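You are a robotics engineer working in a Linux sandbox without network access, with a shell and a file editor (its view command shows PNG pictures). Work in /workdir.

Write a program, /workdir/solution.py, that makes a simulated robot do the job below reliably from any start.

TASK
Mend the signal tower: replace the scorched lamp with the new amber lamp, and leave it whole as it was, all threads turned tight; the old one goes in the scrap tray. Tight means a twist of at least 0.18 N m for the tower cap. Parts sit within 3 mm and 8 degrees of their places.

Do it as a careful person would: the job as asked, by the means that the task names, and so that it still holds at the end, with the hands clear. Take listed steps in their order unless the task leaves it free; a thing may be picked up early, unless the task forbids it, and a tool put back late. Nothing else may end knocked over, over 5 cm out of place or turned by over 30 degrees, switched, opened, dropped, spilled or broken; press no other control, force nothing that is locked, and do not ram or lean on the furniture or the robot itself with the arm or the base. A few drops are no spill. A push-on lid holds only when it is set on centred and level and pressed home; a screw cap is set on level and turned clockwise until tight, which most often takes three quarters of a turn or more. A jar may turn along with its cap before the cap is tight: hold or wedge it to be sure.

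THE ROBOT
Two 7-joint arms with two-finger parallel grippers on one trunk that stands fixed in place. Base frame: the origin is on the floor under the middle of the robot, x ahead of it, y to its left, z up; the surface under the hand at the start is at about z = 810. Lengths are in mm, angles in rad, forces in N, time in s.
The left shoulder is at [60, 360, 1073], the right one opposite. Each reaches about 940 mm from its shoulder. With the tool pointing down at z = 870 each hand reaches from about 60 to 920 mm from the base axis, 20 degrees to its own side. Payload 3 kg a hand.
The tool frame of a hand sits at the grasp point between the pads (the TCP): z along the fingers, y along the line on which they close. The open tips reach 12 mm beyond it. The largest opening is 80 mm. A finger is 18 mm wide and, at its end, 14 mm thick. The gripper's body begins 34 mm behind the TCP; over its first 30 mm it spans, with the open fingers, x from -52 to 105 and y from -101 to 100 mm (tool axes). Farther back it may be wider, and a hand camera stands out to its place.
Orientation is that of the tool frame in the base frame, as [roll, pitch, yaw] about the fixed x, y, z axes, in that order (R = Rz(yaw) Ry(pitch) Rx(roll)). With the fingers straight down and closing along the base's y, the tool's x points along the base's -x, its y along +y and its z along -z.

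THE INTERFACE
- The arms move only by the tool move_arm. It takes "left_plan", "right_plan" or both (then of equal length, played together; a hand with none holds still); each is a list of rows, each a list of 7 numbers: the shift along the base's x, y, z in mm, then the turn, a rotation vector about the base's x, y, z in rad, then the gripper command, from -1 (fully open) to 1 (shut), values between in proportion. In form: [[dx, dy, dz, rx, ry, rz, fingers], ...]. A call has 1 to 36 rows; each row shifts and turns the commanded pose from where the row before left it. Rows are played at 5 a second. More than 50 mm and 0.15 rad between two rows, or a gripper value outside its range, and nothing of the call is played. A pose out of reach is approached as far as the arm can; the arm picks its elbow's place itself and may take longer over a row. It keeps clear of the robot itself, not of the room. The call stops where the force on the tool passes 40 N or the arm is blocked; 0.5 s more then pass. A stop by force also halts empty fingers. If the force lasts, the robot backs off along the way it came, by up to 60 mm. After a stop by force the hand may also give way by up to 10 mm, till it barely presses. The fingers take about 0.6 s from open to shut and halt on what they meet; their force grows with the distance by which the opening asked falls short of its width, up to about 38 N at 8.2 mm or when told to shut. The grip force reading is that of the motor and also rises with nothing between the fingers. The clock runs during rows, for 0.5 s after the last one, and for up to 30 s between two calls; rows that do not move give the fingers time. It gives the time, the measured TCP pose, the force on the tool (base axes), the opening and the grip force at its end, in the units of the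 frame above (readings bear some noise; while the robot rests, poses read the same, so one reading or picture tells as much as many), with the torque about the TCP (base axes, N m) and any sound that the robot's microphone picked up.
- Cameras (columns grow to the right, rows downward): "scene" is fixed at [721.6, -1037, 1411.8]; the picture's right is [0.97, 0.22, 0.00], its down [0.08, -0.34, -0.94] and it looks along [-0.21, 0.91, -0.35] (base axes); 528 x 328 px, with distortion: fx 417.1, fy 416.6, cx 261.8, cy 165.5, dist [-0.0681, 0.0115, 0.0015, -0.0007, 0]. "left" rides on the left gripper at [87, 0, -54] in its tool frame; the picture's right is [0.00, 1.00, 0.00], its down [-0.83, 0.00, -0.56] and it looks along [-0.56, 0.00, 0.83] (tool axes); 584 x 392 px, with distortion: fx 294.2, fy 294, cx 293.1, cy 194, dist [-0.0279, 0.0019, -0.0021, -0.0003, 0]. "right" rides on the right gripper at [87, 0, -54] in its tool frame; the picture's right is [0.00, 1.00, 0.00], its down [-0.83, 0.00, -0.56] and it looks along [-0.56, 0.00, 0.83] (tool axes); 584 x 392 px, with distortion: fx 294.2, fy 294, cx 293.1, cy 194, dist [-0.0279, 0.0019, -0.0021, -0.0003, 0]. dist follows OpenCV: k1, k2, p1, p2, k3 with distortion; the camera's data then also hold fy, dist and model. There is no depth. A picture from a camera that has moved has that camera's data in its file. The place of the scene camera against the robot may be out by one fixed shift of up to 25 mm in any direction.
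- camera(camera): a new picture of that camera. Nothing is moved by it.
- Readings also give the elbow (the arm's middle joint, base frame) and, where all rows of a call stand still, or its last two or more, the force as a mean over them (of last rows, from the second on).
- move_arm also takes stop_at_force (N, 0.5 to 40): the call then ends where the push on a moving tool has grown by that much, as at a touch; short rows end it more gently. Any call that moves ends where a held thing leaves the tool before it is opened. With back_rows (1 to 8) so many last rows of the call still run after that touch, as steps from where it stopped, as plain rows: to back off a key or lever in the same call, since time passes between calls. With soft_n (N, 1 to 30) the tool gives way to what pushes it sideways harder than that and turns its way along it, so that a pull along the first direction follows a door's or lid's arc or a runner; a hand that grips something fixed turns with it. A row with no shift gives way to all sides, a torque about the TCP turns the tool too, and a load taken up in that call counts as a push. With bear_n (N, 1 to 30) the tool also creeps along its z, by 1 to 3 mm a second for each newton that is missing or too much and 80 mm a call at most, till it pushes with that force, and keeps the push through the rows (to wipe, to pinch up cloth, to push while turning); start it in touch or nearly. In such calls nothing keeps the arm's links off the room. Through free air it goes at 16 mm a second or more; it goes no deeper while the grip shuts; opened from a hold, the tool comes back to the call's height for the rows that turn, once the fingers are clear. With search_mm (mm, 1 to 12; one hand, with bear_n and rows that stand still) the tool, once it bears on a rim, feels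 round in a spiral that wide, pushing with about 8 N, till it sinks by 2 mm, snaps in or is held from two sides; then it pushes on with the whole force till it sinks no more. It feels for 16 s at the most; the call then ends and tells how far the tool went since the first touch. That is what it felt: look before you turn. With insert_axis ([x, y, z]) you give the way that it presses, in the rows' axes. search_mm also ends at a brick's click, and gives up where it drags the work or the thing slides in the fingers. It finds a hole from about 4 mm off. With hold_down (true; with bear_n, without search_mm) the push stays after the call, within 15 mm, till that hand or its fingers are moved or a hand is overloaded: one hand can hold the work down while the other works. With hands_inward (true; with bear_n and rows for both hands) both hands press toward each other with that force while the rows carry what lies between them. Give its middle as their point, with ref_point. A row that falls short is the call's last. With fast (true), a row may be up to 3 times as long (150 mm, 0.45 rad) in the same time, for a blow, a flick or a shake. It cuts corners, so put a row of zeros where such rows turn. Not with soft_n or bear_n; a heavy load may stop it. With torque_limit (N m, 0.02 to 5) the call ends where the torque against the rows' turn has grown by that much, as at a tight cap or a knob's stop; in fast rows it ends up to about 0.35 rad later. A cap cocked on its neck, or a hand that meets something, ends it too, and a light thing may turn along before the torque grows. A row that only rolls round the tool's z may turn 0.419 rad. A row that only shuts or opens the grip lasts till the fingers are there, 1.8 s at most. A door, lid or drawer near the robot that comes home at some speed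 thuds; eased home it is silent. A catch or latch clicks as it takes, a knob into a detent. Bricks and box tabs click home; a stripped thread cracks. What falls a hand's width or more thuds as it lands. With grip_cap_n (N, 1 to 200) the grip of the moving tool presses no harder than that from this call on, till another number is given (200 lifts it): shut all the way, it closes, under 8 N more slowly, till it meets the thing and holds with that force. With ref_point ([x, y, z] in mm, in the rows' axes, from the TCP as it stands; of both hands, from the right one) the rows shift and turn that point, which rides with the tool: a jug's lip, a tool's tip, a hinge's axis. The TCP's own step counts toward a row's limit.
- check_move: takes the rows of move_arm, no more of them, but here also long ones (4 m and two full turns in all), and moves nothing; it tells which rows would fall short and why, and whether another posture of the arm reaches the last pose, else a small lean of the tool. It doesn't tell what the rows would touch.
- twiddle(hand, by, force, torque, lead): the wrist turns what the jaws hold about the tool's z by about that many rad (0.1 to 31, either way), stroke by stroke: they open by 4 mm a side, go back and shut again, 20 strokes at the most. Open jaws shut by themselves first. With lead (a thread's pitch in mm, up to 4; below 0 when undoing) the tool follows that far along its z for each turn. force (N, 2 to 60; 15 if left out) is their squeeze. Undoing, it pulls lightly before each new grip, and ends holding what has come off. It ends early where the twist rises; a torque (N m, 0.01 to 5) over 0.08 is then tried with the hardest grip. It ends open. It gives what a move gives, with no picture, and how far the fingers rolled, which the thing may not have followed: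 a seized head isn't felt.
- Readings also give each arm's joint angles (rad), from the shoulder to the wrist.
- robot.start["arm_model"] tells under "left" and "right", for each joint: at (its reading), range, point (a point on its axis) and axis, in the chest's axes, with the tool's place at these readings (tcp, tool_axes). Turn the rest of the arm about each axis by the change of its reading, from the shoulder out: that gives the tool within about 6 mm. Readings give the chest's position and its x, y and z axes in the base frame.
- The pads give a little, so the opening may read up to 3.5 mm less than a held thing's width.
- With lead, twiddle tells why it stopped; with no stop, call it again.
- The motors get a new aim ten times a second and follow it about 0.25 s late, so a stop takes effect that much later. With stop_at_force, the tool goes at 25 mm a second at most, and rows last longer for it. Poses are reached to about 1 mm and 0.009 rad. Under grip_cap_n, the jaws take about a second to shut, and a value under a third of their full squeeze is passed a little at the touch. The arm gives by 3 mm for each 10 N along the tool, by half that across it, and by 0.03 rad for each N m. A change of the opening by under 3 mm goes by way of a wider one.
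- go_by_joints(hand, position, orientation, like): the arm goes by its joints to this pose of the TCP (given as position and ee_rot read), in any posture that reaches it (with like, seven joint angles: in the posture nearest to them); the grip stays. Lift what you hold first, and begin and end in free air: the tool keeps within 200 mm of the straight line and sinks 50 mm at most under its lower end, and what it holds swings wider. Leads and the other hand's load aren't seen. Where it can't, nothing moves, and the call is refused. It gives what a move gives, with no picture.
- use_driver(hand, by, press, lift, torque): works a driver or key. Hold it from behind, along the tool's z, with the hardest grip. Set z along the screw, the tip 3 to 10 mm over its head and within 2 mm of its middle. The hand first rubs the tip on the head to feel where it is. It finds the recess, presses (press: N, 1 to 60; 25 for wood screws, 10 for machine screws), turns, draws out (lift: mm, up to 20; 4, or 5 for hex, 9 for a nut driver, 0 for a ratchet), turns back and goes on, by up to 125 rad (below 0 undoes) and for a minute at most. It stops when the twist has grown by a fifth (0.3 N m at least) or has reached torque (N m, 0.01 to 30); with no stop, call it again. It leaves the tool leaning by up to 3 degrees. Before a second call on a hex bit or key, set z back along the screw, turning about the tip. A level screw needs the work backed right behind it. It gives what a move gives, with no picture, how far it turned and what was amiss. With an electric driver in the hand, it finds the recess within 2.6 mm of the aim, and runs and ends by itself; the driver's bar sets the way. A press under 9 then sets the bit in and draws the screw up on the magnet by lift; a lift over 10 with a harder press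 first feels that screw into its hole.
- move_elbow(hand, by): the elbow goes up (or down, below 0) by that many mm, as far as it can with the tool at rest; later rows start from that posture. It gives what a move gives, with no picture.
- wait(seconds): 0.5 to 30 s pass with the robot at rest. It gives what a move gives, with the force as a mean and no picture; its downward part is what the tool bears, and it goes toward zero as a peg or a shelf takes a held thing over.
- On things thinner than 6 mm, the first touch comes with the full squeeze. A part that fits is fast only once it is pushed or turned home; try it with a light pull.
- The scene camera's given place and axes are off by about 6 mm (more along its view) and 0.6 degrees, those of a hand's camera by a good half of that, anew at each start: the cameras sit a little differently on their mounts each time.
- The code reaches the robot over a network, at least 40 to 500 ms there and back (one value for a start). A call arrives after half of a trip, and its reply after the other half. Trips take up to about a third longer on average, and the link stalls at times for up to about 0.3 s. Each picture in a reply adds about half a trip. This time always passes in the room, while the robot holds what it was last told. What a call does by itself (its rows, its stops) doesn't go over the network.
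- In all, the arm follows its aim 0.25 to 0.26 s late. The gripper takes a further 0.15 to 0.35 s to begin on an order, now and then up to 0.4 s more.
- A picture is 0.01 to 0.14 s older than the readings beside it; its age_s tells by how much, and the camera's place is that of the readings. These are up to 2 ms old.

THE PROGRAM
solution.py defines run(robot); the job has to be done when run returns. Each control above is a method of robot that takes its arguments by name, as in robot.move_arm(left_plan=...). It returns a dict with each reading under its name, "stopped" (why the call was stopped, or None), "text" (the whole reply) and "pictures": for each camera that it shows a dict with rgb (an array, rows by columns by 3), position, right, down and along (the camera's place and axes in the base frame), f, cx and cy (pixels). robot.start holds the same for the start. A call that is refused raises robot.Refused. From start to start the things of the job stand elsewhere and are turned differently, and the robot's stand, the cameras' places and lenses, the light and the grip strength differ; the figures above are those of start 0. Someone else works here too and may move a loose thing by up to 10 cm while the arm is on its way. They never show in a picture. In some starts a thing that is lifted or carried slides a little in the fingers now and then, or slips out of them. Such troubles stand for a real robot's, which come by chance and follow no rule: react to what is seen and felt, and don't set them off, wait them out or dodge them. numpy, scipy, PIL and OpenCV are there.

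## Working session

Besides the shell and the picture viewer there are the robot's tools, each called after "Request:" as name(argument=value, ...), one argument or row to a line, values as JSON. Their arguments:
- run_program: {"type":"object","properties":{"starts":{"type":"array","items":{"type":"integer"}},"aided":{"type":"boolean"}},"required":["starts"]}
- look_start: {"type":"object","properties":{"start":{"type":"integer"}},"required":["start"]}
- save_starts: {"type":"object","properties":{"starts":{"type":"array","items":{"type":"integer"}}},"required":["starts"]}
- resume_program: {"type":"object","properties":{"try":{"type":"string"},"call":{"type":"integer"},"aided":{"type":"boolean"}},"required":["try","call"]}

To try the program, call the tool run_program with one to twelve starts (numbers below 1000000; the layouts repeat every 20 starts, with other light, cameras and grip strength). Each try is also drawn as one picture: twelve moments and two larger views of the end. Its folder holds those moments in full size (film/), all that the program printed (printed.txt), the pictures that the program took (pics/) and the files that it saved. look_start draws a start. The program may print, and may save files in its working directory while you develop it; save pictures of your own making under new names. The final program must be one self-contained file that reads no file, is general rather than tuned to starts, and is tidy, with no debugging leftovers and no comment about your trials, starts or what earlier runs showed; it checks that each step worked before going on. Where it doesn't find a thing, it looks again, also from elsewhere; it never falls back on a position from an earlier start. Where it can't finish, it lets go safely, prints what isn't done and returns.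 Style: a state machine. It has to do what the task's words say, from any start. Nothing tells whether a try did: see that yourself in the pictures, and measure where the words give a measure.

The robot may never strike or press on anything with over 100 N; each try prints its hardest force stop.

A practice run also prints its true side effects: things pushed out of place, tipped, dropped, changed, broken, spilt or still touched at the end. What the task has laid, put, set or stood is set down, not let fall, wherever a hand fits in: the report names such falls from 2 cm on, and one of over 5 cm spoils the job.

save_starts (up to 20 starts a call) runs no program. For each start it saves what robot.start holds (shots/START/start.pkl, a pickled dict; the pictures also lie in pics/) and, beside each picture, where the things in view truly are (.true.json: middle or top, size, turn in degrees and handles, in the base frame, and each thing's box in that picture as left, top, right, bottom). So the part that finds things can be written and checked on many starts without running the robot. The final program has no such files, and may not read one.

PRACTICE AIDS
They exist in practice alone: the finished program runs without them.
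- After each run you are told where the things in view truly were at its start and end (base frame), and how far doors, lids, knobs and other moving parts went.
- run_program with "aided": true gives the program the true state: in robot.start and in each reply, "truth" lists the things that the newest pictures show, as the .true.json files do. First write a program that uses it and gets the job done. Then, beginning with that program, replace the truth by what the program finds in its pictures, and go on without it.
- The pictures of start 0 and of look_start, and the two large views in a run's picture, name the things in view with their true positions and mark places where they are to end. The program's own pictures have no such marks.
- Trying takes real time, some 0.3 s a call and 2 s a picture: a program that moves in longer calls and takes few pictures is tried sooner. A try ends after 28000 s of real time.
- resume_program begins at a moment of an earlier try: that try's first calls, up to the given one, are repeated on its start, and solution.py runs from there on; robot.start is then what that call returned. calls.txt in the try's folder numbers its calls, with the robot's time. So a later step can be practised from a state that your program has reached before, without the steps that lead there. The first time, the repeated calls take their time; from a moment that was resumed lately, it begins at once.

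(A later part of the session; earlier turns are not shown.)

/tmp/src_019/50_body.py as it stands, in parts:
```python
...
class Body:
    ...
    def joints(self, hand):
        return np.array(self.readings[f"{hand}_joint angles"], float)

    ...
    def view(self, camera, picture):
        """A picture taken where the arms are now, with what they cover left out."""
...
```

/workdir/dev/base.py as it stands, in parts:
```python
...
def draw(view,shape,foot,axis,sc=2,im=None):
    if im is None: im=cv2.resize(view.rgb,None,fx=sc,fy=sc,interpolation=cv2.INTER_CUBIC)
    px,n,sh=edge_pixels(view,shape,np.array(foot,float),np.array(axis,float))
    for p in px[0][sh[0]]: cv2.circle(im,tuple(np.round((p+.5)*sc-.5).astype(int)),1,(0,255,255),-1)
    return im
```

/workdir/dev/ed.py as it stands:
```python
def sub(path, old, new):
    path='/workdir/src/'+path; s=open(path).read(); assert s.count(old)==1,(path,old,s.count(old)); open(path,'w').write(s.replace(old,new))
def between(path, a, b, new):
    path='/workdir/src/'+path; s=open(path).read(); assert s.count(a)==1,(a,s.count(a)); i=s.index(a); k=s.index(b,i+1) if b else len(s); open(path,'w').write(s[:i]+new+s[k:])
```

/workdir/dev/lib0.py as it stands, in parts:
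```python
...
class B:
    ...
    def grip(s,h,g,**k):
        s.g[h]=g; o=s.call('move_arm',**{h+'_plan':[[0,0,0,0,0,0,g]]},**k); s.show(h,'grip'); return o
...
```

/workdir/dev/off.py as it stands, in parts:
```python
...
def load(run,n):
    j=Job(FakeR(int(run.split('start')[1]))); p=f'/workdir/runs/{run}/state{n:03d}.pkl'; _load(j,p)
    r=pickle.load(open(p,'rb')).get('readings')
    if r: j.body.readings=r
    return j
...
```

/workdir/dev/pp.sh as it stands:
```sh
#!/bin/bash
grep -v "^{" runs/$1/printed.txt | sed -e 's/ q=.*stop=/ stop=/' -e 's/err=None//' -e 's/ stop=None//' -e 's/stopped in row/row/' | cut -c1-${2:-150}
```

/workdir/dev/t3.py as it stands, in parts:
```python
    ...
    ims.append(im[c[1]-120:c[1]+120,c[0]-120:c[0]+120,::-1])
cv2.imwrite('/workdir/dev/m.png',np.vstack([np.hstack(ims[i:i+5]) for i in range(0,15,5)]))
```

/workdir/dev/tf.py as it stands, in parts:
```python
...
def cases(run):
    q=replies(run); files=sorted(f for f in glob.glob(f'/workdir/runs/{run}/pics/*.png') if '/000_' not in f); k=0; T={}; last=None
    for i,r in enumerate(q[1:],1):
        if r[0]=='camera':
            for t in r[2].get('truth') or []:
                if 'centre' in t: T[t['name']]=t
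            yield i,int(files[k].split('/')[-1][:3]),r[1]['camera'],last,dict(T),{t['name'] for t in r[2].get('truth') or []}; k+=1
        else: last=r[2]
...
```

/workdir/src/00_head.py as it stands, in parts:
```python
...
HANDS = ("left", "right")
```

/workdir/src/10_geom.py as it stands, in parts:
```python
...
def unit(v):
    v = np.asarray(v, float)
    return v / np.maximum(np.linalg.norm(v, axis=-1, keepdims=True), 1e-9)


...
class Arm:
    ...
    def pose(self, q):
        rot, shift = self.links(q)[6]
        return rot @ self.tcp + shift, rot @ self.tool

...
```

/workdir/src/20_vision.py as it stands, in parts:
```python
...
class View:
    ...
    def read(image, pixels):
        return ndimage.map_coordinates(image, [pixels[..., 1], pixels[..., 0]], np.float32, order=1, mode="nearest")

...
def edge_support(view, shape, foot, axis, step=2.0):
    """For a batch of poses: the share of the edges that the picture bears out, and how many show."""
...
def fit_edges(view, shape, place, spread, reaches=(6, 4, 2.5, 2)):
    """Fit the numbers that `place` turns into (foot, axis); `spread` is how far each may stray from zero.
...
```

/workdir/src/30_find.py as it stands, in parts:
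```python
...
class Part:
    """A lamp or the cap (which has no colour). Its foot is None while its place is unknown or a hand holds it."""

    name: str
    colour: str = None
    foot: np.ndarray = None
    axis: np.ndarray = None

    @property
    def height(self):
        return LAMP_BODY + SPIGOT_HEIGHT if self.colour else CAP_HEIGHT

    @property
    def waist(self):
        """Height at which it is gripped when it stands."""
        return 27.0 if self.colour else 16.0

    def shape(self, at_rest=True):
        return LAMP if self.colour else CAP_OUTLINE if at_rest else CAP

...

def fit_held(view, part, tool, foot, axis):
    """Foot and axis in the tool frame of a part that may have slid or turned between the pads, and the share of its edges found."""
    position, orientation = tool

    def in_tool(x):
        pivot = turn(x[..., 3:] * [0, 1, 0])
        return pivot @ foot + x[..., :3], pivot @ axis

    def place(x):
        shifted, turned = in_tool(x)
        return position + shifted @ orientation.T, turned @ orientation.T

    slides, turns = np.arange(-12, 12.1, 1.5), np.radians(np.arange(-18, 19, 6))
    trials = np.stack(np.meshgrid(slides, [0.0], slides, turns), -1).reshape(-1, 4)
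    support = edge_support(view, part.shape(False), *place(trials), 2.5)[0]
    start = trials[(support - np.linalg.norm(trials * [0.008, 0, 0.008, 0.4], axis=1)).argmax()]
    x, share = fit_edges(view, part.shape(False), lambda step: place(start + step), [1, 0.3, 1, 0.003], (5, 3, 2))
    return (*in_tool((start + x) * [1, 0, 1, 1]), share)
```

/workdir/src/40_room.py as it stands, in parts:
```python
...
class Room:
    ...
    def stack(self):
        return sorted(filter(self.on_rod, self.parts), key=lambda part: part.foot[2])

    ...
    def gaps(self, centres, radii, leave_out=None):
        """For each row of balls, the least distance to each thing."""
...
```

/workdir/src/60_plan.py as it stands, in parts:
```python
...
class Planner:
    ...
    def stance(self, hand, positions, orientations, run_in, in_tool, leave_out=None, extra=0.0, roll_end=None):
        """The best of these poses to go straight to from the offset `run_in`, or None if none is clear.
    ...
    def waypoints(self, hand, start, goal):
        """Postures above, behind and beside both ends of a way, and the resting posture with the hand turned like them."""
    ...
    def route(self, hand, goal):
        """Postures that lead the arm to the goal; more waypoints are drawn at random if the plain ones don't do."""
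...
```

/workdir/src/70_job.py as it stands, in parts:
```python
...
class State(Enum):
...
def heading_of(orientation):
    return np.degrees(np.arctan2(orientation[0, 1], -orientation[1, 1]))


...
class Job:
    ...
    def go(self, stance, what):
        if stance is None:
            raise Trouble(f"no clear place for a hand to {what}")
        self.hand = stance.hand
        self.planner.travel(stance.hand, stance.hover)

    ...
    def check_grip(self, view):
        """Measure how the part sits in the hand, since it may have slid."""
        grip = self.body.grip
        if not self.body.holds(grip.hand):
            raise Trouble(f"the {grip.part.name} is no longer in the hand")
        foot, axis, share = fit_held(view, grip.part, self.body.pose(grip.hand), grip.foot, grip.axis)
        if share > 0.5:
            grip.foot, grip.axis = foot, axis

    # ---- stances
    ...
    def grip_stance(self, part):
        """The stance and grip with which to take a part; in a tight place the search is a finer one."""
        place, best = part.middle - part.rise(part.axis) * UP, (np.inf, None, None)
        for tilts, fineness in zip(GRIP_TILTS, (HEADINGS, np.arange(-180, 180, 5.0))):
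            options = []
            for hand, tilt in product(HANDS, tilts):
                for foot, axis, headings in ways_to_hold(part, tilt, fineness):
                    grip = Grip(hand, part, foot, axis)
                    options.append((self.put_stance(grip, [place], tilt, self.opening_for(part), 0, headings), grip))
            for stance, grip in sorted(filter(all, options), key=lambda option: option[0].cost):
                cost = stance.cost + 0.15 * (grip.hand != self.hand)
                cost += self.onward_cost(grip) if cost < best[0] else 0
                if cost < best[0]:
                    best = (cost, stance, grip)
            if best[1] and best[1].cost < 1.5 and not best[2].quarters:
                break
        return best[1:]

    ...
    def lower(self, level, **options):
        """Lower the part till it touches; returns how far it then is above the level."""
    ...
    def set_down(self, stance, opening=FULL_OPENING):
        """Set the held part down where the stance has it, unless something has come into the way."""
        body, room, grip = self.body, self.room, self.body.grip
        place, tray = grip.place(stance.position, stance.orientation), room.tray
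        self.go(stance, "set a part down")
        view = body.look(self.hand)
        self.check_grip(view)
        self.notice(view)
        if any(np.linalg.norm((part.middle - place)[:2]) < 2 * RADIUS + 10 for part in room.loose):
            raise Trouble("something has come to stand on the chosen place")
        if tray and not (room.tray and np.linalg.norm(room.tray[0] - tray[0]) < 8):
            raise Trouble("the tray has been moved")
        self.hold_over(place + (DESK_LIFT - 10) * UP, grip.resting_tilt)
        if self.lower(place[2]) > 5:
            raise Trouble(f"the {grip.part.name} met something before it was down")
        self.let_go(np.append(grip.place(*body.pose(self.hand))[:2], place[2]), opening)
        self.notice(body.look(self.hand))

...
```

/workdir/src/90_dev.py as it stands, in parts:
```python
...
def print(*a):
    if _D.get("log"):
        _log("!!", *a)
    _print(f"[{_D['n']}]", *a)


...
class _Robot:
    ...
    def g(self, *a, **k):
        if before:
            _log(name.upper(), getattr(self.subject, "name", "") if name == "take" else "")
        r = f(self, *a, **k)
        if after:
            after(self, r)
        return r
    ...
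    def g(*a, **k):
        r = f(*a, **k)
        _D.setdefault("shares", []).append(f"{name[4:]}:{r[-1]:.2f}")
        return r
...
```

```bash
cd /workdir; cat > dev/held_data.py <<'EOF'
exec(open('/workdir/dev/tf.py').read().split("if __name__")[0])
import os
out=pickle.load(open('dev/held.pkl','rb')) if os.path.exists('dev/held.pkl') else {}
for run in sys.argv[1:]:
    states=sorted(int(f[-7:-4]) for f in glob.glob(f'/workdir/runs/{run}/state*.pkl'))
    log=open(f'runs/{run}/log.txt').read().split('\n')
    at={int(l[1:4]) for l in log if '   grip [' in l}
    for i,n,h,last,T,seen in cases(run):
        if i not in at: continue
        s=max(k for k in states if k<i); j=load(run,s); g=j.body.grip
        name={'cap':'tower cap','new lamp':'amber lamp'}.get(g.part.name,g.part.name)
        if name not in seen: continue
        j.body.readings=last; p,R=j.body.pose(h)
        true=(np.array(T[name]['centre'])-p)@R; believed=g.foot+g.part.height/2*g.axis
        tooltilt=np.degrees(np.arctan2(R[2,0],-R[2,2]))
        print(run,i,name[:5],'gt %.0f tool %.0f true tilt %s'%(g.tilt,tooltilt,T[name]['tilt']),'slide',true-believed)
        out[run,i]=dict(n=n,h=h,last=last,state=s,true=true,tilt=T[name]['tilt'],tooltilt=tooltilt)
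pickle.dump(out,open('dev/held.pkl','wb'))
EOF
python3 dev/held_data.py 016_start{1,3,5,6} 020_start{22,24,27,28} 020_start29 | grep -v '^\[  0' | cut -c5- | head -90
```

```text
start1 122 tower gt 0 tool 0 true tilt 0 slide [ 0.5 -0.2 -2.6]
start1 140 red l gt -20 tool -20 true tilt 0 slide [-0.1  0.1 -0.3]
start1 161 scorc gt 46 tool 46 true tilt 0 slide [-0.2  0.2  0.3]
start1 186 amber gt 46 tool 46 true tilt 0 slide [1.  0.  0.5]
start1 207 red l gt 46 tool 46 true tilt 0 slide [-0.   0.2  0.1]
start1 230 tower gt 20 tool 20 true tilt 0 slide [ 0.1  0.  -0.5]
start3 87 tower gt -0 tool -0 true tilt 0 slide [ 0.1  0.1 -0.8]
start3 105 red l gt -0 tool -0 true tilt 0 slide [-0.4 -0.2 -0.2]
start3 128 scorc gt 46 tool 46 true tilt 0 slide [1.8 0.1 1.1]
start3 150 amber gt 46 tool 46 true tilt 0 slide [ 1.1 -0.1  1.1]
start3 174 red l gt -0 tool -0 true tilt 0 slide [ 0.4 -0.1  0.4]
start3 197 tower gt 0 tool -0 true tilt 0 slide [ 1.3  0.2 -0.1]
start5 85 tower gt -0 tool -0 true tilt 0 slide [-0.4  0.3  0.1]
start5 103 red l gt -0 tool -0 true tilt 0 slide [-0.   0.2  0.6]
start5 125 scorc gt 40 tool 40 true tilt 1 slide [-1.1 -0.3 -0. ]
start5 156 amber gt 32 tool 32 true tilt 0 slide [-0.1 -0.1  0.9]
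start5 177 red l gt 0 tool -0 true tilt 0 slide [0.1 0.  1.2]
start5 198 tower gt 0 tool 0 true tilt 0 slide [ 0.  -0.   0.6]
start6 89 tower gt 0 tool 0 true tilt 0 slide [-0.3 -0.5  0.1]
start6 107 red l gt -20 tool -20 true tilt 0 slide [ 0.6  0.3 -0.1]
start6 128 scorc gt 46 tool 46 true tilt 0 slide [-0.5 -0.1  0.5]
start6 146 amber gt -10 tool -10 true tilt 0 slide [ 0.3 -0.4  0.3]
start6 168 amber gt 46 tool 46 true tilt 0 slide [-0.  -0.9 -0.1]
start6 187 red l gt 46 tool 46 true tilt 0 slide [-0.   0.5  0.2]
start6 223 tower gt 20 tool 20 true tilt 0 slide [-0.7  0.1  0.6]
start22 90 tower gt -0 tool -1 true tilt 1 slide [ 0.  -0.1  0.6]
start22 108 red l gt -20 tool -20 true tilt 0 slide [-0.6  0.3  0.3]
start22 131 scorc gt 40 tool 40 true tilt 0 slide [ 1.5 -0.3  1.2]
start22 155 amber gt 46 tool 46 true tilt 0 slide [1.2 0.5 0.9]
start22 176 red l gt 46 tool 47 true tilt 0 slide [ 1.9 -0.2  1.6]
start22 199 tower gt -20 tool -20 true tilt 0 slide [-0.8  0.  -0.5]
start24 85 tower gt -0 tool -0 true tilt 0 slide [-0.3  0.1  1. ]
start24 103 red l gt -0 tool -0 true tilt 0 slide [ 0.8 -0.3  0.5]
start24 125 scorc gt 32 tool 32 true tilt 0 slide [-0.6 -0.1  0.4]
start24 153 amber gt 46 tool 46 true tilt 0 slide [-0.1 -0.3  0.6]
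start24 175 red l gt 46 tool 46 true tilt 0 slide [-0.2  0.4  0.2]
start24 200 tower gt 0 tool 0 true tilt 0 slide [-0.2 -0.1  0.4]
start27 85 tower gt 0 tool 0 true tilt 0 slide [-1.3  0.1  1.2]
start27 106 red l gt 20 tool 20 true tilt 0 slide [ 0.4 -0.7  0.7]
start27 128 scorc gt 40 tool 40 true tilt 0 slide [ 0.1 -0.1  1.3]
start27 141 scorc gt 46 tool 46 true tilt 6 slide [0.2 0.  3.8]
start27 154 scorc gt 46 tool 46 true tilt 5 slide [-1.1  0.2  4.4]
start27 177 amber gt 46 tool 46 true tilt 0 slide [-0.1 -0.1  1.5]
start27 201 red l gt 0 tool 0 true tilt 0 slide [-0.4  0.3  0.7]
start27 225 tower gt 0 tool 0 true tilt 0 slide [ 0.4 -0.1  0.8]
start28 83 tower gt 0 tool -0 true tilt 1 slide [ 0.  -0.6  0.4]
start28 104 red l gt 0 tool 0 true tilt 0 slide [-0.2  0.2  0.9]
start28 129 scorc gt 40 tool 40 true tilt 0 slide [-0.2  0.5  0.6]
start28 153 amber gt 46 tool 46 true tilt 0 slide [-0.7  0.5  0.3]
start28 176 red l gt 0 tool 0 true tilt 0 slide [ 0.1 -0.2  0.2]
start28 201 tower gt -0 tool -0 true tilt 0 slide [0.3 0.4 0.1]
start29 84 tower gt 0 tool 0 true tilt 0 slide [0.5 0.4 0.1]
start29 103 red l gt 0 tool 0 true tilt 0 slide [ 0.8 -0.3 -0.1]
start29 126 scorc gt 40 tool 40 true tilt 0 slide [ 0.2 -0.5  0.3]
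start29 150 amber gt 46 tool 46 true tilt 0 slide [-0.3  0.2  0.6]
start29 178 red l gt -20 tool -20 true tilt 0 slide [ 0.9 -0.4 -0.2]
start29 193 red l gt -26 tool -26 true tilt 6 slide [ 5.8  0.4 -7.1]
start29 209 red l gt -26 tool -26 true tilt 6 slide [ 5.5 -0.2 -8. ]
start29 224 red l gt -26 tool -26 true tilt 7 slide [ 6.8 -0.2 -7.7]
start29 238 red l gt -28 tool -28 true tilt 9 slide [ 3.3 -0.3 -4.8]
start29 253 red l gt -27 tool -27 true tilt 7 slide [ 5.2 -0.4 -6.9]
start29 268 red l gt -27 tool -27 true tilt 7 slide [ 5.1 -0.2 -6.5]
start29 283 red l gt -27 tool -27 true tilt 7 slide [ 5.5 -0.7 -7.1]
start29 297 red l gt -27 tool -27 true tilt 7 slide [ 5.4 -0.4 -7.8]
start29 312 red l gt -30 tool -30 true tilt 10 slide [ 6.9 -0.5 -9.8]
start29 329 red l gt -29 tool -30 true tilt 10 slide [ 6.5  0.2 -9.2]
start29 343 red l gt -29 tool -29 true tilt 10 slide [ 6.9 -0.2 -9.7]
start29 357 red l gt -29 tool -30 true tilt 10 slide [ 7.5  0.  -9.9]
start29 373 red l gt -30 tool -29 true tilt 10 slide [  7.4   0.1 -11.3]
start29 383 red l gt -30 tool -30 true tilt 10 slide [  7.7  -0.3 -11.6]
```

```bash
cd /workdir; grep -H "   grip \[" runs/01[0-5]*/log.txt runs/016*/log.txt runs/020_start2[2478]/log.txt | sed 's#runs/##; s#/log.txt##; s/ \+/ /g' | cut -c1-130
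```

```text
016_start1:[122 424s] grip [-3.7 -0. 16.3] tilt 0.2 err [ 0.5 0.1 -2.6] tilt 0.4/0 held:0.42
016_start1:[140 473s] grip [ 8.9 0. 27.7] tilt -22.8 err [ 2. -0.9 -2.1] tilt 2.8/0 held:0.88
016_start1:[161 528s] grip [-20.1 -0. 19.1] tilt 46.0 err [0.1 0.2 0.7] tilt 0.0/0 held:0.93
016_start1:[186 581s] grip [-18. -0. 19.3] tilt 45.7 err [0.2 0.8 0.2] tilt 0.3/0 held:0.91
016_start1:[207 639s] grip [-18.9 0. 18.4] tilt 45.6 err [0.4 0.6 0.7] tilt 0.4/0 held:0.93
016_start1:[230 716s] grip [-5.6 0. 13.2] tilt 19.5 err [0.4 0. 0.3] tilt 0.5/0 held:0.64
016_start3:[ 87 335s] grip [ 1. 0. 14.4] tilt -0.4 err [-0.3 -0.7 0.7] tilt 0.3/0 held:0.85
016_start3:[105 393s] grip [-1.4 0. 26.4] tilt -0.2 err [ 0.6 -0.4 0.3] tilt 0.1/0 held:0.95
016_start3:[128 450s] grip [-17. 0. 20.3] tilt 45.8 err [-0.9 -0.1 0.7] tilt 0.1/0 held:0.86
016_start3:[150 501s] grip [-18.5 0. 19.8] tilt 45.9 err [ 0. -1.1 0.8] tilt 0.2/0 held:0.91
016_start3:[174 564s] grip [-0.6 0. 27.2] tilt -0.2 err [ 0.2 -0.6 1.3] tilt 0.3/0 held:0.82
016_start3:[197 653s] grip [ 0.8 0. 15. ] tilt -0.0 err [-0.1 -0.4 0.9] tilt 0.4/0 held:0.75
016_start5:[ 85 540s] grip [ 0.6 -0. 14.8] tilt -0.1 err [ 0.2 -0.4 1.2] tilt 0.3/0 held:0.77
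016_start5:[103 590s] grip [ 1. 0. 27.8] tilt 0.0 err [0.3 0.2 1.1] tilt 0.3/0 held:0.85
016_start5:[125 659s] grip [-19.2 0. 19.9] tilt 41.7 err [1.1 0.1 1.5] tilt 1.8/1 held:0.88
016_start5:[156 738s] grip [-13.8 0. 20.8] tilt 32.2 err [ 0.4 -0.4 1.7] tilt 0.3/0 held:0.94
016_start5:[177 784s] grip [-2.4 0. 27.6] tilt 0.2 err [ 0.1 -0. 1.5] tilt 0.3/0 held:0.89
016_start5:[198 826s] grip [ 2.1 0. 14.9] tilt -0.2 err [-0.6 0.2 1.8] tilt 0.3/0 held:0.87
016_start6:[ 89 352s] grip [-1.3 -0. 15. ] tilt -0.0 err [0.6 0.3 0.9] tilt 0.3/0 held:0.52
016_start6:[107 399s] grip [ 8. -0. 28.8] tilt -24.6 err [ 4.4 -1.9 -2.9] tilt 4.4/0 held:0.79
016_start6:[128 454s] grip [-18.9 -0. 19. ] tilt 45.9 err [-0.2 -0. 1.1] tilt 0.2/0 held:0.93
016_start6:[146 501s] grip [ 4.5 0. 24.4] tilt -10.0 err [0.6 0.6 0.8] tilt 0.2/0 held:0.80
016_start6:[168 544s] grip [-20.3 0. 18.2] tilt 45.7 err [ 0.7 -0.7 0.7] tilt 0.5/0 held:0.94
016_start6:[187 594s] grip [-18.7 0. 17.7] tilt 45.8 err [-0.3 0.4 1. ] tilt 0.3/0 held:0.94
016_start6:[223 696s] grip [-6.8 0. 14.8] tilt 20.0 err [0.5 0.1 1. ] tilt 0.3/0 held:0.81
020_start22:[ 90 490s] grip [ 1.1 0. 16.6] tilt -0.1 err [-0.5 -0.3 -0.1] tilt 0.5/1 held:0.77
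020_start22:[108 558s] grip [10.9 0. 28.2] tilt -25.6 err [ 1.2 -0.7 -2.2] tilt 5.5/0 held:0.55
020_start22:[131 650s] grip [-17.5 0. 20.3] tilt 40.1 err [-1.8 0.1 0.2] tilt 0.4/0 held:0.82
020_start22:[155 740s] grip [-18.7 0. 18.4] tilt 45.9 err [-1.1 0.9 0.3] tilt 0.4/0 held:0.91
020_start22:[176 825s] grip [-18. 0. 19.8] tilt 46.2 err [-1.4 -0.8 -0.3] tilt 0.3/0 held:0.90
020_start22:[199 901s] grip [ 5.5 0. 13. ] tilt -19.6 err [-1. 0.8 0.2] tilt 0.2/0 held:0.69
020_start24:[ 85 489s] grip [ 1. 0. 15.2] tilt -0.5 err [0.1 0.1 1.6] tilt 0.4/0 held:0.78
020_start24:[103 559s] grip [ 0.1 0. 27.5] tilt -0.1 err [-0.5 -0.2 1. ] tilt 0.0/0 held:0.98
020_start24:[125 658s] grip [-15. 0. 22.3] tilt 32.6 err [-0.2 0.1 1.6] tilt 0.3/0 held:0.88
020_start24:[153 743s] grip [-18.9 0. 17.7] tilt 46.1 err [-0.2 0.4 1.1] tilt 0.1/0 held:0.89
020_start24:[175 819s] grip [-18.9 0. 19.2] tilt 45.8 err [-0.2 0.3 0.6] tilt 0.1/0 held:0.93
020_start24:[200 910s] grip [-0.4 0. 15.9] tilt -0.2 err [-0. 0.5 0.5] tilt 0.3/0 held:0.73
020_start27:[ 85 429s] grip [ 0.5 0. 15. ] tilt -0.7 err [0.4 0.1 1.9] tilt 0.8/0 held:0.64
020_start27:[106 474s] grip [-8.4 0. 25.2] tilt 20.3 err [ 0.2 -0.7 1.2] tilt 0.2/0 held:0.94
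020_start27:[128 557s] grip [-19.7 0. 16.5] tilt 45.9 err [2.8 0.1 2.9] tilt 5.9/0 held:0.89
020_start27:[141 619s] grip [-18.9 0. 16.7] tilt 45.8 err [-2.2 0.4 2.9] tilt 0.0/6 held:0.89
020_start27:[154 671s] grip [-19.3 0. 17.2] tilt 45.5 err [-2.2 0.9 3.2] tilt 0.2/5 held:0.89
020_start27:[177 762s] grip [-18.4 0. 18. ] tilt 46.6 err [-0.7 0.5 2.6] tilt 0.6/0 held:0.92
020_start27:[201 848s] grip [-0.1 0. 27.4] tilt 0.3 err [ 0.1 -0.3 0.8] tilt 0.2/0 held:0.88
020_start27:[225 933s] grip [ 0.8 0. 15.3] tilt -0.1 err [-0.5 -0.1 1.1] tilt 0.1/0 held:0.81
020_start28:[ 83 481s] grip [ 0.4 0. 14.9] tilt 0.1 err [ 0.5 -0.6 1.5] tilt 0.3/1 held:0.85
020_start28:[104 557s] grip [-0. 0. 25.9] tilt 0.3 err [0.4 0.2 1.6] tilt 0.1/0 held:0.87
020_start28:[129 663s] grip [-18.4 0. 19.6] tilt 41.9 err [ 0.7 -0.5 1.3] tilt 1.6/0 held:0.87
020_start28:[153 757s] grip [-18.3 0. 19.1] tilt 45.0 err [ 0.7 -0.3 1.5] tilt 0.6/0 held:0.90
020_start28:[176 853s] grip [ 0.5 0. 25.2] tilt 0.7 err [-0.2 -0.4 1.3] tilt 0.4/0 held:0.82
020_start28:[201 966s] grip [ 1.2 0. 15.5] tilt -0.9 err [ 0.3 -0.5 1.1] tilt 0.6/0 held:0.63
```

```bash
cd /workdir; ls runs/012_start0 runs/013_start0 runs/013_start1; grep -H "grip \[" runs/01[2-5]*/printed.txt | sed 's#runs/##; s#/printed.txt##; s/ \+/ /g' | cut -c1-140 | head -40
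```

```text
runs/012_start0:
calls.txt
film
film.png
pics
printed.txt
solution.py

runs/013_start0:
calls.txt
film
film.png
map.png
pics
printed.txt
replies.pkl
solution.py
start.pkl
state026.pkl
state066.pkl
state076.pkl
state084.pkl
state094.pkl
state101.pkl
state115.pkl
state126.pkl
state143.pkl
state150.pkl
state162.pkl
state166.pkl
state169.pkl
state176.pkl
state189.pkl
state261.pkl

runs/013_start1:
calls.txt
film
film.png
pics
printed.txt
replies.pkl
solution.py
start.pkl
state000.pkl
013_start0:[ 70 153s] grip [ 0.6 0. 16.3] tilt -0.0 err [ 0.2 -0.3 0.6] tilt 0.2/0 held:0.81
013_start0:[ 88 195s] grip [ 0.3 0. 28.4] tilt -0.0 err [ 0.5 -0.3 0.7] tilt 0.3/0 held:0.84
013_start0:[108 241s] grip [-16.3 0. 21.5] tilt 40.7 err [ 0.2 -0.2 0.4] tilt 0.6/0 held:0.85
013_start0:[137 296s] grip [-18.6 0. 18.3] tilt 45.7 err [-0.1 -0.1 1.3] tilt 0.4/0 held:0.86
013_start0:[156 362s] grip [-18.5 0. 19.4] tilt 45.9 err [ 0.4 -0.3 1.6] tilt 0.1/0 held:0.89
013_start0:[183 441s] grip [-0.2 0. 16.2] tilt 0.6 err [-0.2 -0.1 0.8] tilt 0.2/0 held:0.69
013_start3:[ 72 156s] grip [ 1. -0. 15.8] tilt -0.6 err [-0.6 -1.6 0.5] tilt 1.1/1 held:0.79
013_start3:[ 90 200s] grip [-1.6 0. 27. ] tilt 0.2 err [-0.2 0.3 0. ] tilt 0.1/0 held:0.96
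013_start3:[112 246s] grip [-18.9 0. 18.1] tilt 46.1 err [-0.7 -0.5 0.2] tilt 0.3/0 held:0.92
013_start3:[137 296s] grip [-17.9 0. 18.8] tilt 45.9 err [-0.3 -1.3 1.1] tilt 0.2/0 held:0.94
013_start3:[151 327s] grip [-17.7 -0. 18.6] tilt 45.8 err [-0.6 -1.2 1. ] tilt 0.2/0 held:0.91
013_start3:[173 389s] grip [ 0. -0. 27.2] tilt 0.1 err [-0.4 -0.3 0.2] tilt 0.2/0 held:0.92
013_start3:[185 421s] grip [-0. -0. 26.9] tilt 0.2 err [-0.3 -0.3 0.6] tilt 0.2/0 held:0.93
013_start3:[197 448s] grip [-0.2 -0. 27.3] tilt 0.1 err [ 0.4 -0.1 -0.2] tilt 0.2/0 held:0.94
013_start3:[218 514s] grip [-0. 0. 15.9] tilt -0.5 err [-0.7 0.3 0.3] tilt 0.6/0 held:0.81
013_start3:[230 548s] grip [ 0.1 -0. 16. ] tilt -0.4 err [-1. 0.4 0.4] tilt 0.1/0 held:0.77
013_start3:[242 579s] grip [ 0.1 -0. 16.2] tilt -0.5 err [-1. 0. 0.5] tilt 0.2/0 held:0.79
013_start3:[254 612s] grip [ 0.2 -0. 16. ] tilt -0.4 err [-1. 0.1 1. ] tilt 0.1/0 held:0.83
013_start3:[266 642s] grip [ 0.2 -0. 16.1] tilt -0.4 err [-1.1 0.2 0.6] tilt 0.1/0 held:0.79
013_start3:[278 670s] grip [ 0.2 -0. 16.1] tilt -0.5 err [-0.3 0.2 0.9] tilt 0.2/0 held:0.79
```

```bash
cd /workdir; cat > dev/th.py <<'EOF'
exec(open('/workdir/dev/tf.py').read().split("if __name__")[0])
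H=pickle.load(open('dev/held.pkl','rb'))
def held(run,i):
    d=H[run,i]; j=load(run,d['state']); j.body.readings=d['last']; g=j.body.grip
    v=j.body.view(d['h'],camlib.load(glob.glob(f"/workdir/runs/{run}/pics/{d['n']:03d}_[lr]*.png")[0]))
    return j,g,v,j.body.pose(d['h']),d
EOF
cat > dev/t5.py <<'EOF'
exec(open('/workdir/dev/th.py').read())
ims=[]
for key in [('020_start29',178),('020_start22',108),('016_start6',107),('020_start27',128),('016_start1',122),('016_start6',89)]:
    j,g,v,(p,R),d=held(*key); f,a,s=fit_held(v,g.part,(p,R),g.foot,g.axis)
    for ff,aa in ((d['true']-g.part.height/2*g.axis,g.axis),(f,a)):
        im=draw(v,g.part.shape(False),p+R@ff,R@aa,1.3); im[cv2.resize((v.nearness>0).astype(np.uint8),im.shape[1::-1])>0,2]=160
        ims.append(im[110:420,230:530,::-1]); print(key,edge_support(v,g.part.shape(False),p+R@ff,R@aa))
cv2.imwrite('dev/m.png',np.vstack([np.hstack(ims[i:i+4]) for i in (0,4,8)]))
EOF
python3 dev/t5.py
```

```text
('020_start29', 178) (array([0.3]), array([41]))
('020_start29', 178) (array([0.8]), array([44]))
('020_start22', 108) (array([0.7]), array([41]))
('020_start22', 108) (array([0.9]), array([41]))
('016_start6', 107) (array([0.7]), array([41]))
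('016_start6', 107) (array([0.8]), array([42]))
('020_start27', 128) (array([0.5]), array([58]))
('020_start27', 128) (array([1.]), array([55]))
('016_start1', 122) (array([0.3]), array([38]))
('016_start1', 122) (array([0.6]), array([38]))
('016_start6', 89) (array([0.5]), array([53]))
('016_start6', 89) (array([0.6]), array([53]))
```

View /workdir/dev/m.png

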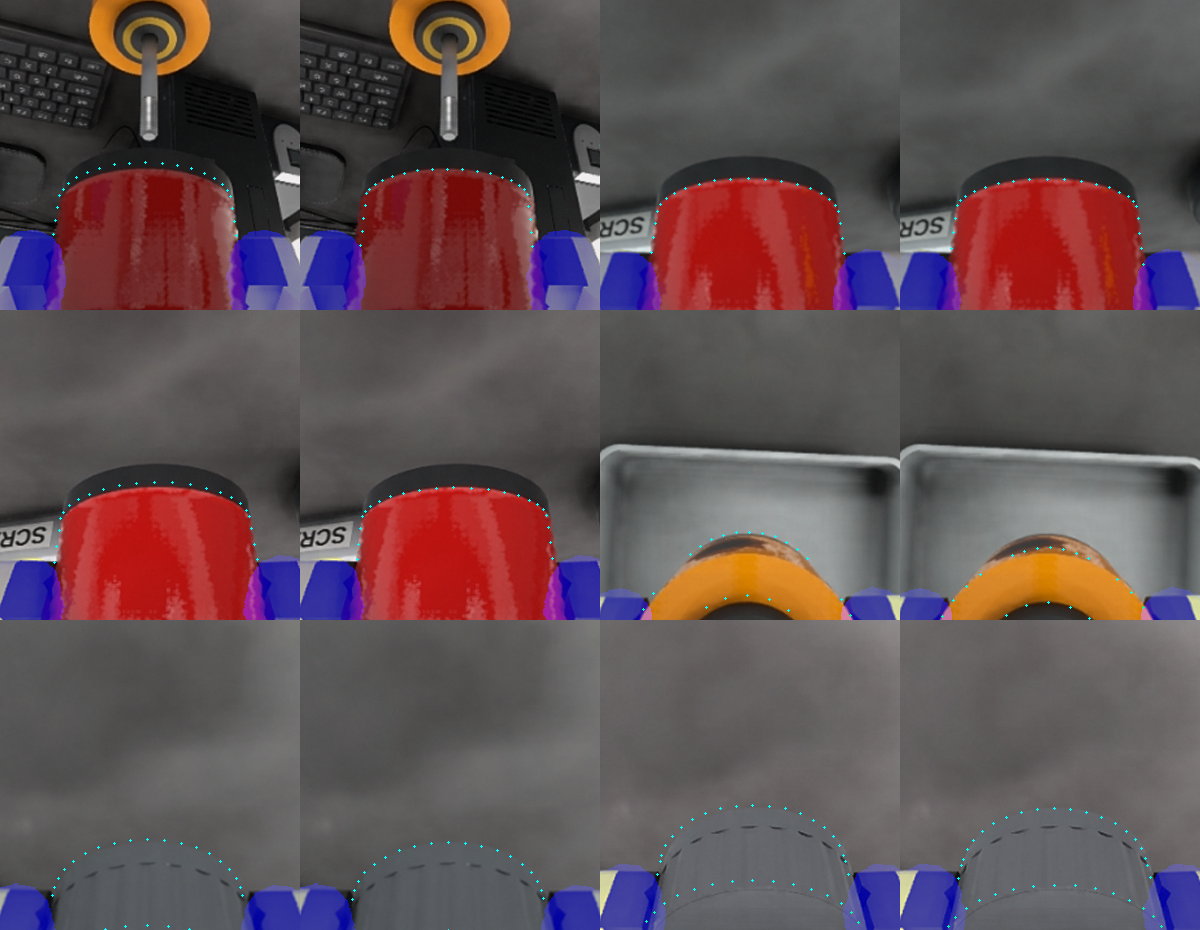

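```bash
cd /workdir; python3 - <<'EOF'
exec(open('/workdir/dev/ed.py').read())
between('30_find.py','def fit_held(',None,'''def fit_held(view, part, tool, foot, axis):
    """Foot in the tool frame of a part that may have slid between the pads, and the share of its edges found."""
    position, orientation = tool

    def place(slide):
        return position + (foot + slide) @ orientation.T, orientation @ axis + 0 * slide

    offsets = np.arange(-14, 14.1, 1.0)
    slides = np.stack(np.meshgrid(offsets, [-1, 0, 1], offsets), -1).reshape(-1, 3)
    support = edge_support(view, part.shape(False), *place(slides), 2.5)[0]
    slide = slides[(support - 0.015 * np.linalg.norm(slides, axis=1)).argmax()]
    step, share = fit_edges(view, part.shape(False), lambda step: place(slide + step), [1, 0.3, 1], (5, 3, 2))
    return (foot + slide + step) * [1, 0, 1], share
''')
f='70_job.py'
sub(f,'''        foot, axis, share = fit_held(view, grip.part, self.body.pose(grip.hand), grip.foot, grip.axis)
        if share > 0.5:
            grip.foot, grip.axis = foot, axis
''','''        foot, share = fit_held(view, grip.part, self.body.pose(grip.hand), grip.foot, grip.axis)
        if share > 0.5:
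            grip.foot = foot
''')
sub(f,'if self.lower(place[2]) > 5:','if self.lower(place[2]) > 12:')
sub(f,'''        if stance is None:
            return State.PARK
        level =''','''        if stance is None or grip.tries >= 2:        # then a fresh grip is needed
            return State.PARK
        grip.tries += 1
        level =''')
sub('50_body.py','''    axis: np.ndarray

    @property
    def tilt''','''    axis: np.ndarray
    tries: int = 0               # at threading it on the rod

    @property
    def tilt''')
EOF
cat > dev/t5.py <<'EOF'
exec(open('/workdir/dev/th.py').read())
rng=np.random.default_rng(0)
for key in H:
    j,g,v,(p,R),d=held(*key)
    if d['tilt']>2: continue
    out=[]
    for off in ([0,0,0],7*g.axis,7*unit(rng.normal(size=3)*[1,0,1])):
        f,s=fit_held(v,g.part,(p,R),g.foot+off,g.axis); out.append('%s %.2f'%(f+g.part.height/2*g.axis-d['true'],s))
    print(key[0][4:],key[1],g.part.name[:4],'%.0f'%g.tilt,*out)
EOF
timeout 560 python3 -u dev/t5.py
```

```text
start1 122 cap 0 [-0.1  0.2 -0.9] 0.45 [-0.1  0.2 -0.8] 0.45 [-0.1  0.2 -0.9] 0.45
start1 140 red  -20 [-3.9 -0.1  4.8] 0.60 [-0.  -0.1  0.3] 0.62 [-4.  -0.1  4.9] 0.64
start1 161 scor 46 [ 0.6 -0.2 -0.4] 0.94 [ 0.6 -0.2 -0.4] 0.94 [ 0.6 -0.2 -0.4] 0.94
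start1 186 new  46 [-0.5 -0.  -0.8] 0.92 [-0.5 -0.  -0.8] 0.92 [-0.5 -0.  -0.8] 0.92
start1 207 red  46 [ 1.  -0.2  0. ] 0.94 [ 1.  -0.2  0. ] 0.94 [ 1.  -0.2  0. ] 0.94
start1 230 cap 20 [ 0.4 -0.  -0.2] 0.70 [ 0.4 -0.  -0.1] 0.68 [ 0.5 -0.  -0.2] 0.70
start3 87 cap -0 [ 0.6 -0.1 -0.5] 0.83 [ 0.6 -0.1 -0.5] 0.83 [ 0.6 -0.1 -0.5] 0.83
start3 105 red  -0 [-0.7  0.2 -0.3] 0.95 [-0.7  0.2 -0.3] 0.95 [-0.7  0.2 -0.3] 0.95
start3 128 scor 46 [-0.2 -0.1 -1.1] 0.87 [-0.2 -0.1 -1.1] 0.87 [-0.2 -0.1 -1.1] 0.87
start3 150 new  46 [-0.2  0.1 -1.3] 0.91 [-0.2  0.1 -1.3] 0.90 [-0.2  0.1 -1.3] 0.91
start3 174 red  -0 [-0.6  0.1 -1.3] 0.81 [-0.6  0.1 -1.3] 0.81 [-0.6  0.1 -1.3] 0.81
start3 197 cap 0 [-0.3 -0.2 -0.9] 0.71 [-0.4 -0.2 -0.9] 0.71 [-0.3 -0.2 -0.9] 0.73
start5 85 cap -0 [ 0.4 -0.3 -1.3] 0.74 [ 0.4 -0.3 -1.3] 0.74 [ 0.4 -0.3 -1.3] 0.74
start5 103 red  -0 [-0.3 -0.2 -1.1] 0.85 [-0.3 -0.2 -1.1] 0.85 [-0.3 -0.2 -1.1] 0.85
start5 125 scor 40 [ 0.7  0.3 -1.6] 0.81 [ 0.7  0.3 -1.6] 0.81 [ 0.7  0.3 -1.6] 0.81
start5 156 new  32 [ 0.5  0.1 -1.7] 0.95 [ 0.5  0.1 -1.7] 0.95 [ 0.5  0.1 -1.7] 0.95
start5 177 red  0 [-0.1 -0.  -1.5] 0.89 [-0.1 -0.  -1.5] 0.89 [-0.1 -0.  -1.5] 0.89
start5 198 cap 0 [ 0.6  0.  -1.7] 0.83 [ 0.6  0.  -1.7] 0.83 [ 0.6  0.  -1.7] 0.83
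start6 89 cap 0 [-0.5  0.5 -0.8] 0.51 [-0.5  0.5 -0.8] 0.53 [-4.6  0.5  0.9] 0.45
start6 107 red  -20 [-7.6 -0.3  7.9] 0.47 [-7.6 -0.3  7.9] 0.47 [-7.6 -0.3  8. ] 0.44
start6 128 scor 46 [ 0.7  0.1 -0.9] 0.94 [ 0.7  0.1 -0.9] 0.94 [ 0.7  0.1 -0.9] 0.94
start6 146 new  -10 [-0.9  0.4 -0.6] 0.76 [-0.9  0.4 -0.6] 0.76 [-0.9  0.4 -0.6] 0.76
start6 168 new  46 [ 0.5  0.9 -0.4] 0.93 [ 0.5  0.9 -0.4] 0.93 [ 0.5  0.9 -0.4] 0.93
start6 187 red  46 [ 0.7 -0.5 -0.7] 0.94 [ 0.7 -0.5 -0.7] 0.94 [ 0.7 -0.5 -0.7] 0.94
start6 223 cap 20 [ 0.8 -0.1 -0.7] 0.80 [ 0.8 -0.1 -0.8] 0.80 [ 0.8 -0.1 -0.7] 0.82
start22 90 cap -0 [ 0.7  0.1 -0. ] 0.79 [ 0.7  0.1 -0. ] 0.79 [ 0.7  0.1 -0. ] 0.79
start22 108 red  -20 [-7.  -0.3  8.7] 0.39 [-6.9 -0.3  8.7] 0.37 [-7.2 -0.3  8.9] 0.41
start22 131 scor 40 [-1.2  0.3 -1.2] 0.79 [-1.2  0.3 -1.2] 0.79 [-1.2  0.3 -1.2] 0.79
start22 155 new  46 [-0.8 -0.5 -1.3] 0.91 [-0.8 -0.5 -1.3] 0.91 [-0.8 -0.5 -1.3] 0.91
start22 176 red  46 [-1.3  0.2 -0.9] 0.90 [-1.3  0.2 -0.9] 0.90 [-1.3  0.2 -0.9] 0.90
start22 199 cap -20 [ 1.1 -0.  -0.6] 0.73 [ 1.2 -0.  -0.6] 0.73 [ 1.1 -0.  -0.6] 0.73
start24 85 cap -0 [-0.1 -0.1 -1.5] 0.76 [-0.1 -0.1 -1.5] 0.76 [-0.1 -0.1 -1.5] 0.76
start24 103 red  -0 [-0.5  0.3 -1. ] 0.98 [-0.5  0.3 -1. ] 0.98 [-0.5  0.3 -1. ] 0.98
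start24 125 scor 32 [ 0.6  0.1 -1.4] 0.86 [ 0.6  0.1 -1.4] 0.86 [ 0.6  0.1 -1.4] 0.86
start24 153 new  46 [ 0.6  0.3 -1. ] 0.89 [ 0.6  0.3 -1. ] 0.89 [ 0.6  0.3 -1. ] 0.89
start24 175 red  46 [ 0.4 -0.4 -0.4] 0.93 [ 0.4 -0.4 -0.5] 0.93 [ 0.4 -0.4 -0.4] 0.93
start24 200 cap 0 [ 0.4  0.1 -0.3] 0.77 [ 1.6  0.1 -2. ] 0.56 [ 0.4  0.1 -0.3] 0.77
start27 85 cap 0 [ 0.9 -0.1 -2.7] 0.51 [ -0.5  -0.1 -23.6] 0.31 [ 0.8 -0.1 -2.7] 0.51
start27 106 red  20 [ 0.3  0.7 -1.1] 0.94 [ 0.3  0.7 -1.1] 0.94 [ 0.3  0.7 -1.1] 0.94
start27 128 scor 40 [ 0.2  0.1 -1.7] 0.89 [ 0.2  0.1 -1.7] 0.89 [ 0.2  0.1 -1.7] 0.89
start27 177 new  46 [ 1.3  0.1 -2.2] 0.88 [ 1.4  0.1 -2.2] 0.88 [ 1.4  0.1 -2.2] 0.88
start27 201 red  0 [-0.1 -0.3 -0.8] 0.88 [-0.1 -0.3 -0.8] 0.88 [-0.1 -0.3 -0.8] 0.88
start27 225 cap 0 [ 0.4  0.1 -1. ] 0.83 [ 0.5  0.1 -1. ] 0.83 [ 0.4  0.1 -1. ] 0.83
start28 83 cap 0 [ 0.6  0.6 -1.6] 0.83 [ 0.6  0.6 -1.6] 0.83 [ 0.5  0.6 -1.6] 0.83
start28 104 red  0 [ 0.4 -0.2 -1.6] 0.87 [ 0.4 -0.2 -1.6] 0.87 [ 0.4 -0.2 -1.6] 0.87
start28 129 scor 40 [ 0.8 -0.5 -1.1] 0.80 [ 0.8 -0.5 -1.1] 0.80 [ 0.8 -0.5 -1.1] 0.80
start28 153 new  46 [ 1.3 -0.5 -0.8] 0.90 [ 1.3 -0.5 -0.9] 0.90 [ 1.3 -0.5 -0.8] 0.90
start28 176 red  0 [ 0.4  0.2 -1.3] 0.81 [ 0.4  0.2 -1.3] 0.81 [ 0.4  0.2 -1.3] 0.81
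start28 201 cap -0 [ 0.1 -0.4 -0.9] 0.60 [ 0.2 -0.4 -0.9] 0.60 [ 0.2 -0.4 -0.9] 0.62
start29 84 cap 0 [-0.5 -0.4 -1.2] 0.79 [-0.5 -0.4 -1.2] 0.79 [-0.5 -0.4 -1.2] 0.81
start29 103 red  0 [-0.7  0.3 -0.9] 0.87 [-0.7  0.3 -0.9] 0.87 [-0.7  0.3 -0.9] 0.87
start29 126 scor 40 [ 1.1  0.5 -0.7] 0.84 [ 1.1  0.5 -0.7] 0.84 [ 1.1  0.5 -0.7] 0.84
start29 150 new  46 [ 0.9 -0.2 -1.3] 0.90 [ 1.  -0.2 -1.3] 0.91 [ 1.  -0.2 -1.3] 0.91
start29 178 red  -20 [-1.   0.4 -1. ] 0.76 [ 4.2  0.4 -7.7] 0.49 [-1.   0.4 -1. ] 0.79
```

```bash
cd /workdir; python3 - <<'EOF'
exec(open('/workdir/dev/ed.py').read())
sub('30_find.py','support - 0.015 * np','support - 0.03 * np')
f='70_job.py'
sub(f,'''        if share > 0.5:
            grip.foot = foot''','''        if share > 0.68:
            grip.foot = foot''')
sub(f,'''                cost = stance.cost + 0.15 * (grip.hand != self.hand)
''','''                cost = stance.cost + 0.15 * (grip.hand != self.hand) + 0.6 * (grip.tilt < -8)
''')
EOF
sed -i "s/if d\['tilt'\]>2: continue/if d['tilt']>2 or not (g.tilt<-5 or g.part.name=='cap' or key[1]%5==0): continue/" dev/t5.py; timeout 560 python3 -u dev/t5.py
cat > dev/t4.py <<'EOF'
exec(open('/workdir/dev/off.py').read())
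j=load('020_start20',80); P=j.planner; b=j.body
for h in HANDS: print(h,b.pose(h)[0],heading_of(b.pose(h)[1]),b.joints(h).round(2).tolist())
print(P.gaps('left',b.joints('left')[None],b.in_tool('left'),other_at=b.joints('right')))
W=np.array(P.waypoints('left',b.joints('left'),P.rest['left'])); g=P.gaps('left',W,b.in_tool('left'),other_at=b.joints('right'))
for w,x in list(zip(W,g))[:32]: print(b.arms['left'].pose(w)[0][0],x.min().round(),x.argmin())
t=time.time(); print(P.route('right',P.rest['right']).round(2),time.time()-t)
b.readings['right_joint angles']=P.rest['right']
print(P.route('left',P.rest['left']).round(2),time.time()-t)
EOF
python3 dev/t4.py
```

```text
start1 122 cap 0 [-0.1  0.2 -0.9] 0.45 [-0.1  0.2 -0.8] 0.45 [-0.3  0.2 -0.8] 0.47
start1 140 red  -20 [-3.9 -0.1  4.8] 0.60 [-0.  -0.1  0.3] 0.62 [-4.  -0.1  4.9] 0.64
start1 230 cap 20 [ 0.4 -0.  -0.2] 0.70 [ 0.4 -0.  -0.1] 0.68 [ 0.5 -0.  -0.3] 0.70
start3 87 cap -0 [ 0.6 -0.1 -0.5] 0.83 [ 0.6 -0.1 -0.5] 0.83 [ 0.6 -0.1 -0.5] 0.83
start3 105 red  -0 [-0.7  0.2 -0.3] 0.95 [-0.7  0.2 -0.3] 0.95 [-0.7  0.2 -0.3] 0.95
start3 150 new  46 [-0.2  0.1 -1.3] 0.91 [-0.2  0.1 -1.3] 0.90 [-0.2  0.1 -1.3] 0.91
start3 197 cap 0 [-0.3 -0.2 -0.9] 0.71 [-0.4 -0.2 -0.9] 0.71 [-0.4 -0.2 -0.9] 0.71
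start5 85 cap -0 [ 0.4 -0.3 -1.3] 0.74 [ 0.4 -0.3 -1.3] 0.74 [ 0.4 -0.3 -1.3] 0.74
start5 125 scor 40 [ 0.7  0.3 -1.6] 0.81 [ 0.8  0.3 -1.6] 0.81 [ 0.8  0.3 -1.6] 0.81
start5 198 cap 0 [ 0.6  0.  -1.7] 0.83 [ 0.6  0.  -1.7] 0.83 [ 0.6  0.  -1.7] 0.83
start6 89 cap 0 [-0.5  0.5 -0.8] 0.51 [ 0.4  0.5 -7.4] 0.33 [-4.5  0.5  0.8] 0.45
start6 107 red  -20 [-1.3 -0.3  0.2] 0.76 [-1.3 -0.3  0.2] 0.76 [-7.6 -0.3  7.9] 0.47
start6 146 new  -10 [-0.9  0.4 -0.6] 0.76 [-0.9  0.4 -0.6] 0.76 [-0.9  0.4 -0.6] 0.76
start6 223 cap 20 [ 0.9 -0.1 -0.8] 0.80 [ 0.9 -0.1 -0.8] 0.84 [ 0.8 -0.1 -0.7] 0.80
start22 90 cap -0 [ 0.7  0.1 -0. ] 0.79 [ 0.7  0.1 -0. ] 0.79 [ 0.7  0.1 -0. ] 0.79
start22 108 red  -20 [ 0.2 -0.3 -0.1] 0.72 [ 0.2 -0.3 -0.1] 0.72 [-6.9 -0.3  8.7] 0.37
start22 155 new  46 [-0.8 -0.5 -1.3] 0.91 [-0.8 -0.5 -1.3] 0.91 [-0.8 -0.5 -1.3] 0.91
start22 199 cap -20 [ 1.1 -0.  -0.6] 0.73 [ 1.2 -0.  -0.6] 0.73 [ 1.1 -0.  -0.6] 0.73
start24 85 cap -0 [-0.1 -0.1 -1.5] 0.76 [-0.1 -0.1 -1.5] 0.76 [-0.1 -0.1 -1.5] 0.76
start24 125 scor 32 [ 0.6  0.1 -1.4] 0.86 [ 0.6  0.1 -1.4] 0.86 [ 0.6  0.1 -1.4] 0.86
start24 175 red  46 [ 0.4 -0.4 -0.4] 0.93 [ 0.4 -0.4 -0.5] 0.93 [ 0.4 -0.4 -0.4] 0.93
start24 200 cap 0 [ 0.4  0.1 -0.3] 0.77 [ 1.6  0.1 -2. ] 0.56 [ 0.4  0.1 -0.3] 0.77
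start27 85 cap 0 [ 0.9 -0.1 -2.7] 0.51 [ 0.9 -0.1 -2.7] 0.51 [ 1.3 -0.1 -3.1] 0.53
start27 225 cap 0 [ 0.4  0.1 -1. ] 0.83 [ 0.5  0.1 -1. ] 0.83 [ 0.4  0.1 -1. ] 0.83
start28 83 cap 0 [ 0.6  0.6 -1.6] 0.83 [ 0.6  0.6 -1.6] 0.83 [ 0.6  0.6 -1.6] 0.83
start28 201 cap -0 [ 0.2 -0.4 -0.9] 0.60 [ 0.2 -0.4 -0.9] 0.60 [-1.8 -0.4  1.5] 0.40
start29 84 cap 0 [-0.5 -0.4 -1.2] 0.79 [-0.5 -0.4 -1.2] 0.79 [-0.6 -0.4 -1.1] 0.81
start29 150 new  46 [ 0.9 -0.2 -1.3] 0.90 [ 1.  -0.2 -1.3] 0.91 [ 0.9 -0.2 -1.3] 0.90
start29 178 red  -20 [-1.   0.4 -1. ] 0.76 [-1.   0.4 -1. ] 0.79 [-12.3   0.4  13.5] 0.35
left [534.5  -1.  884. ] 60.07565627007821 [0.89, 0.86, 0.13, 1.57, -1.2, 1.84, -0.61]
right [ 580.2   80.4 1102.4] 51.11128164183799 [-0.17, 0.87, 1.37, 1.38, -0.84, 1.54, -2.91]
[[ 26.3  83.8  80.6  61.   67.8  89.8  28.7  68.3  81.1 105.8 109.4 234.2  63.2]]
[534.4  -1.  934.2] 55.0 12
[517.8 -29.7 921.6] 61.0 6
[499.   -1.  919.6] 62.0 0
[484.4  -1.  914.2] 56.0 0
[504.4  -1.  894.2] 36.0 0
[ 534.4   -1.  1004.2] 36.0 12
[494.6 -70.  974. ] 48.0 2
[449.5  -1.  969.1] 61.0 1
[414.4  -1.  914.2] 53.0 1
[462.4  -1.  908.2] 50.0 0
[ 534.4   -1.  1074.2] -3.0 12
[ 471.4 -110.3 1026.3] 16.0 12
[ 400.    -1.  1018.6] 59.0 1
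[414.4 104.  914.2] 56.0 0
[420.4 104.  922.2] 64.0 0
[ 534.4   -1.  1144.2] -13.0 12
[ 448.2 -150.6 1078.7] -22.0 12
[ 350.5   -1.  1068.1] 26.0 1
[414.4 209.  914.2] 56.0 0
[378.4 209.  936.2] 78.0 0
[ 534.4   -1.  1214.2] -50.0 12
[ 425.  -190.8 1131. ] -57.0 12
[ 301.    -1.  1117.6] -19.0 1
[414.4 314.  914.2] 56.0 0
[336.4 314.  950.2] 92.0 0
[ 534.4   -1.  1284.2] -108.0 12
[ 251.5   -1.  1167.1] -61.0 1
[414.4 419.  914.2] 56.0 0
[ 360.1  414.1 1273. ] 107.0 2
[ 360.1  414.1 1322.9] 160.0 2
[ 360.1  414.1 1322.9] 160.0 2
[ 324.8  414.1 1308.3] 168.0 2
[[-0.2  0.9  1.4  1.4 -0.8  1.5 -2.9]
 [-0.2  0.8  1.4  1.4 -0.8  1.6 -2.9]
 [-0.  -0.8 -0.1  2.2 -0.1  1.7 -0.1]] 0.2506258487701416
[[ 0.9  0.9  0.1  1.6 -1.2  1.8 -0.6]
 [ 0.9  0.5  0.1  1.6 -1.2  1.9 -0.9]
 [-0.  -0.8 -0.1  2.2 -0.1  1.7 -0.1]] 0.49525022506713867
```

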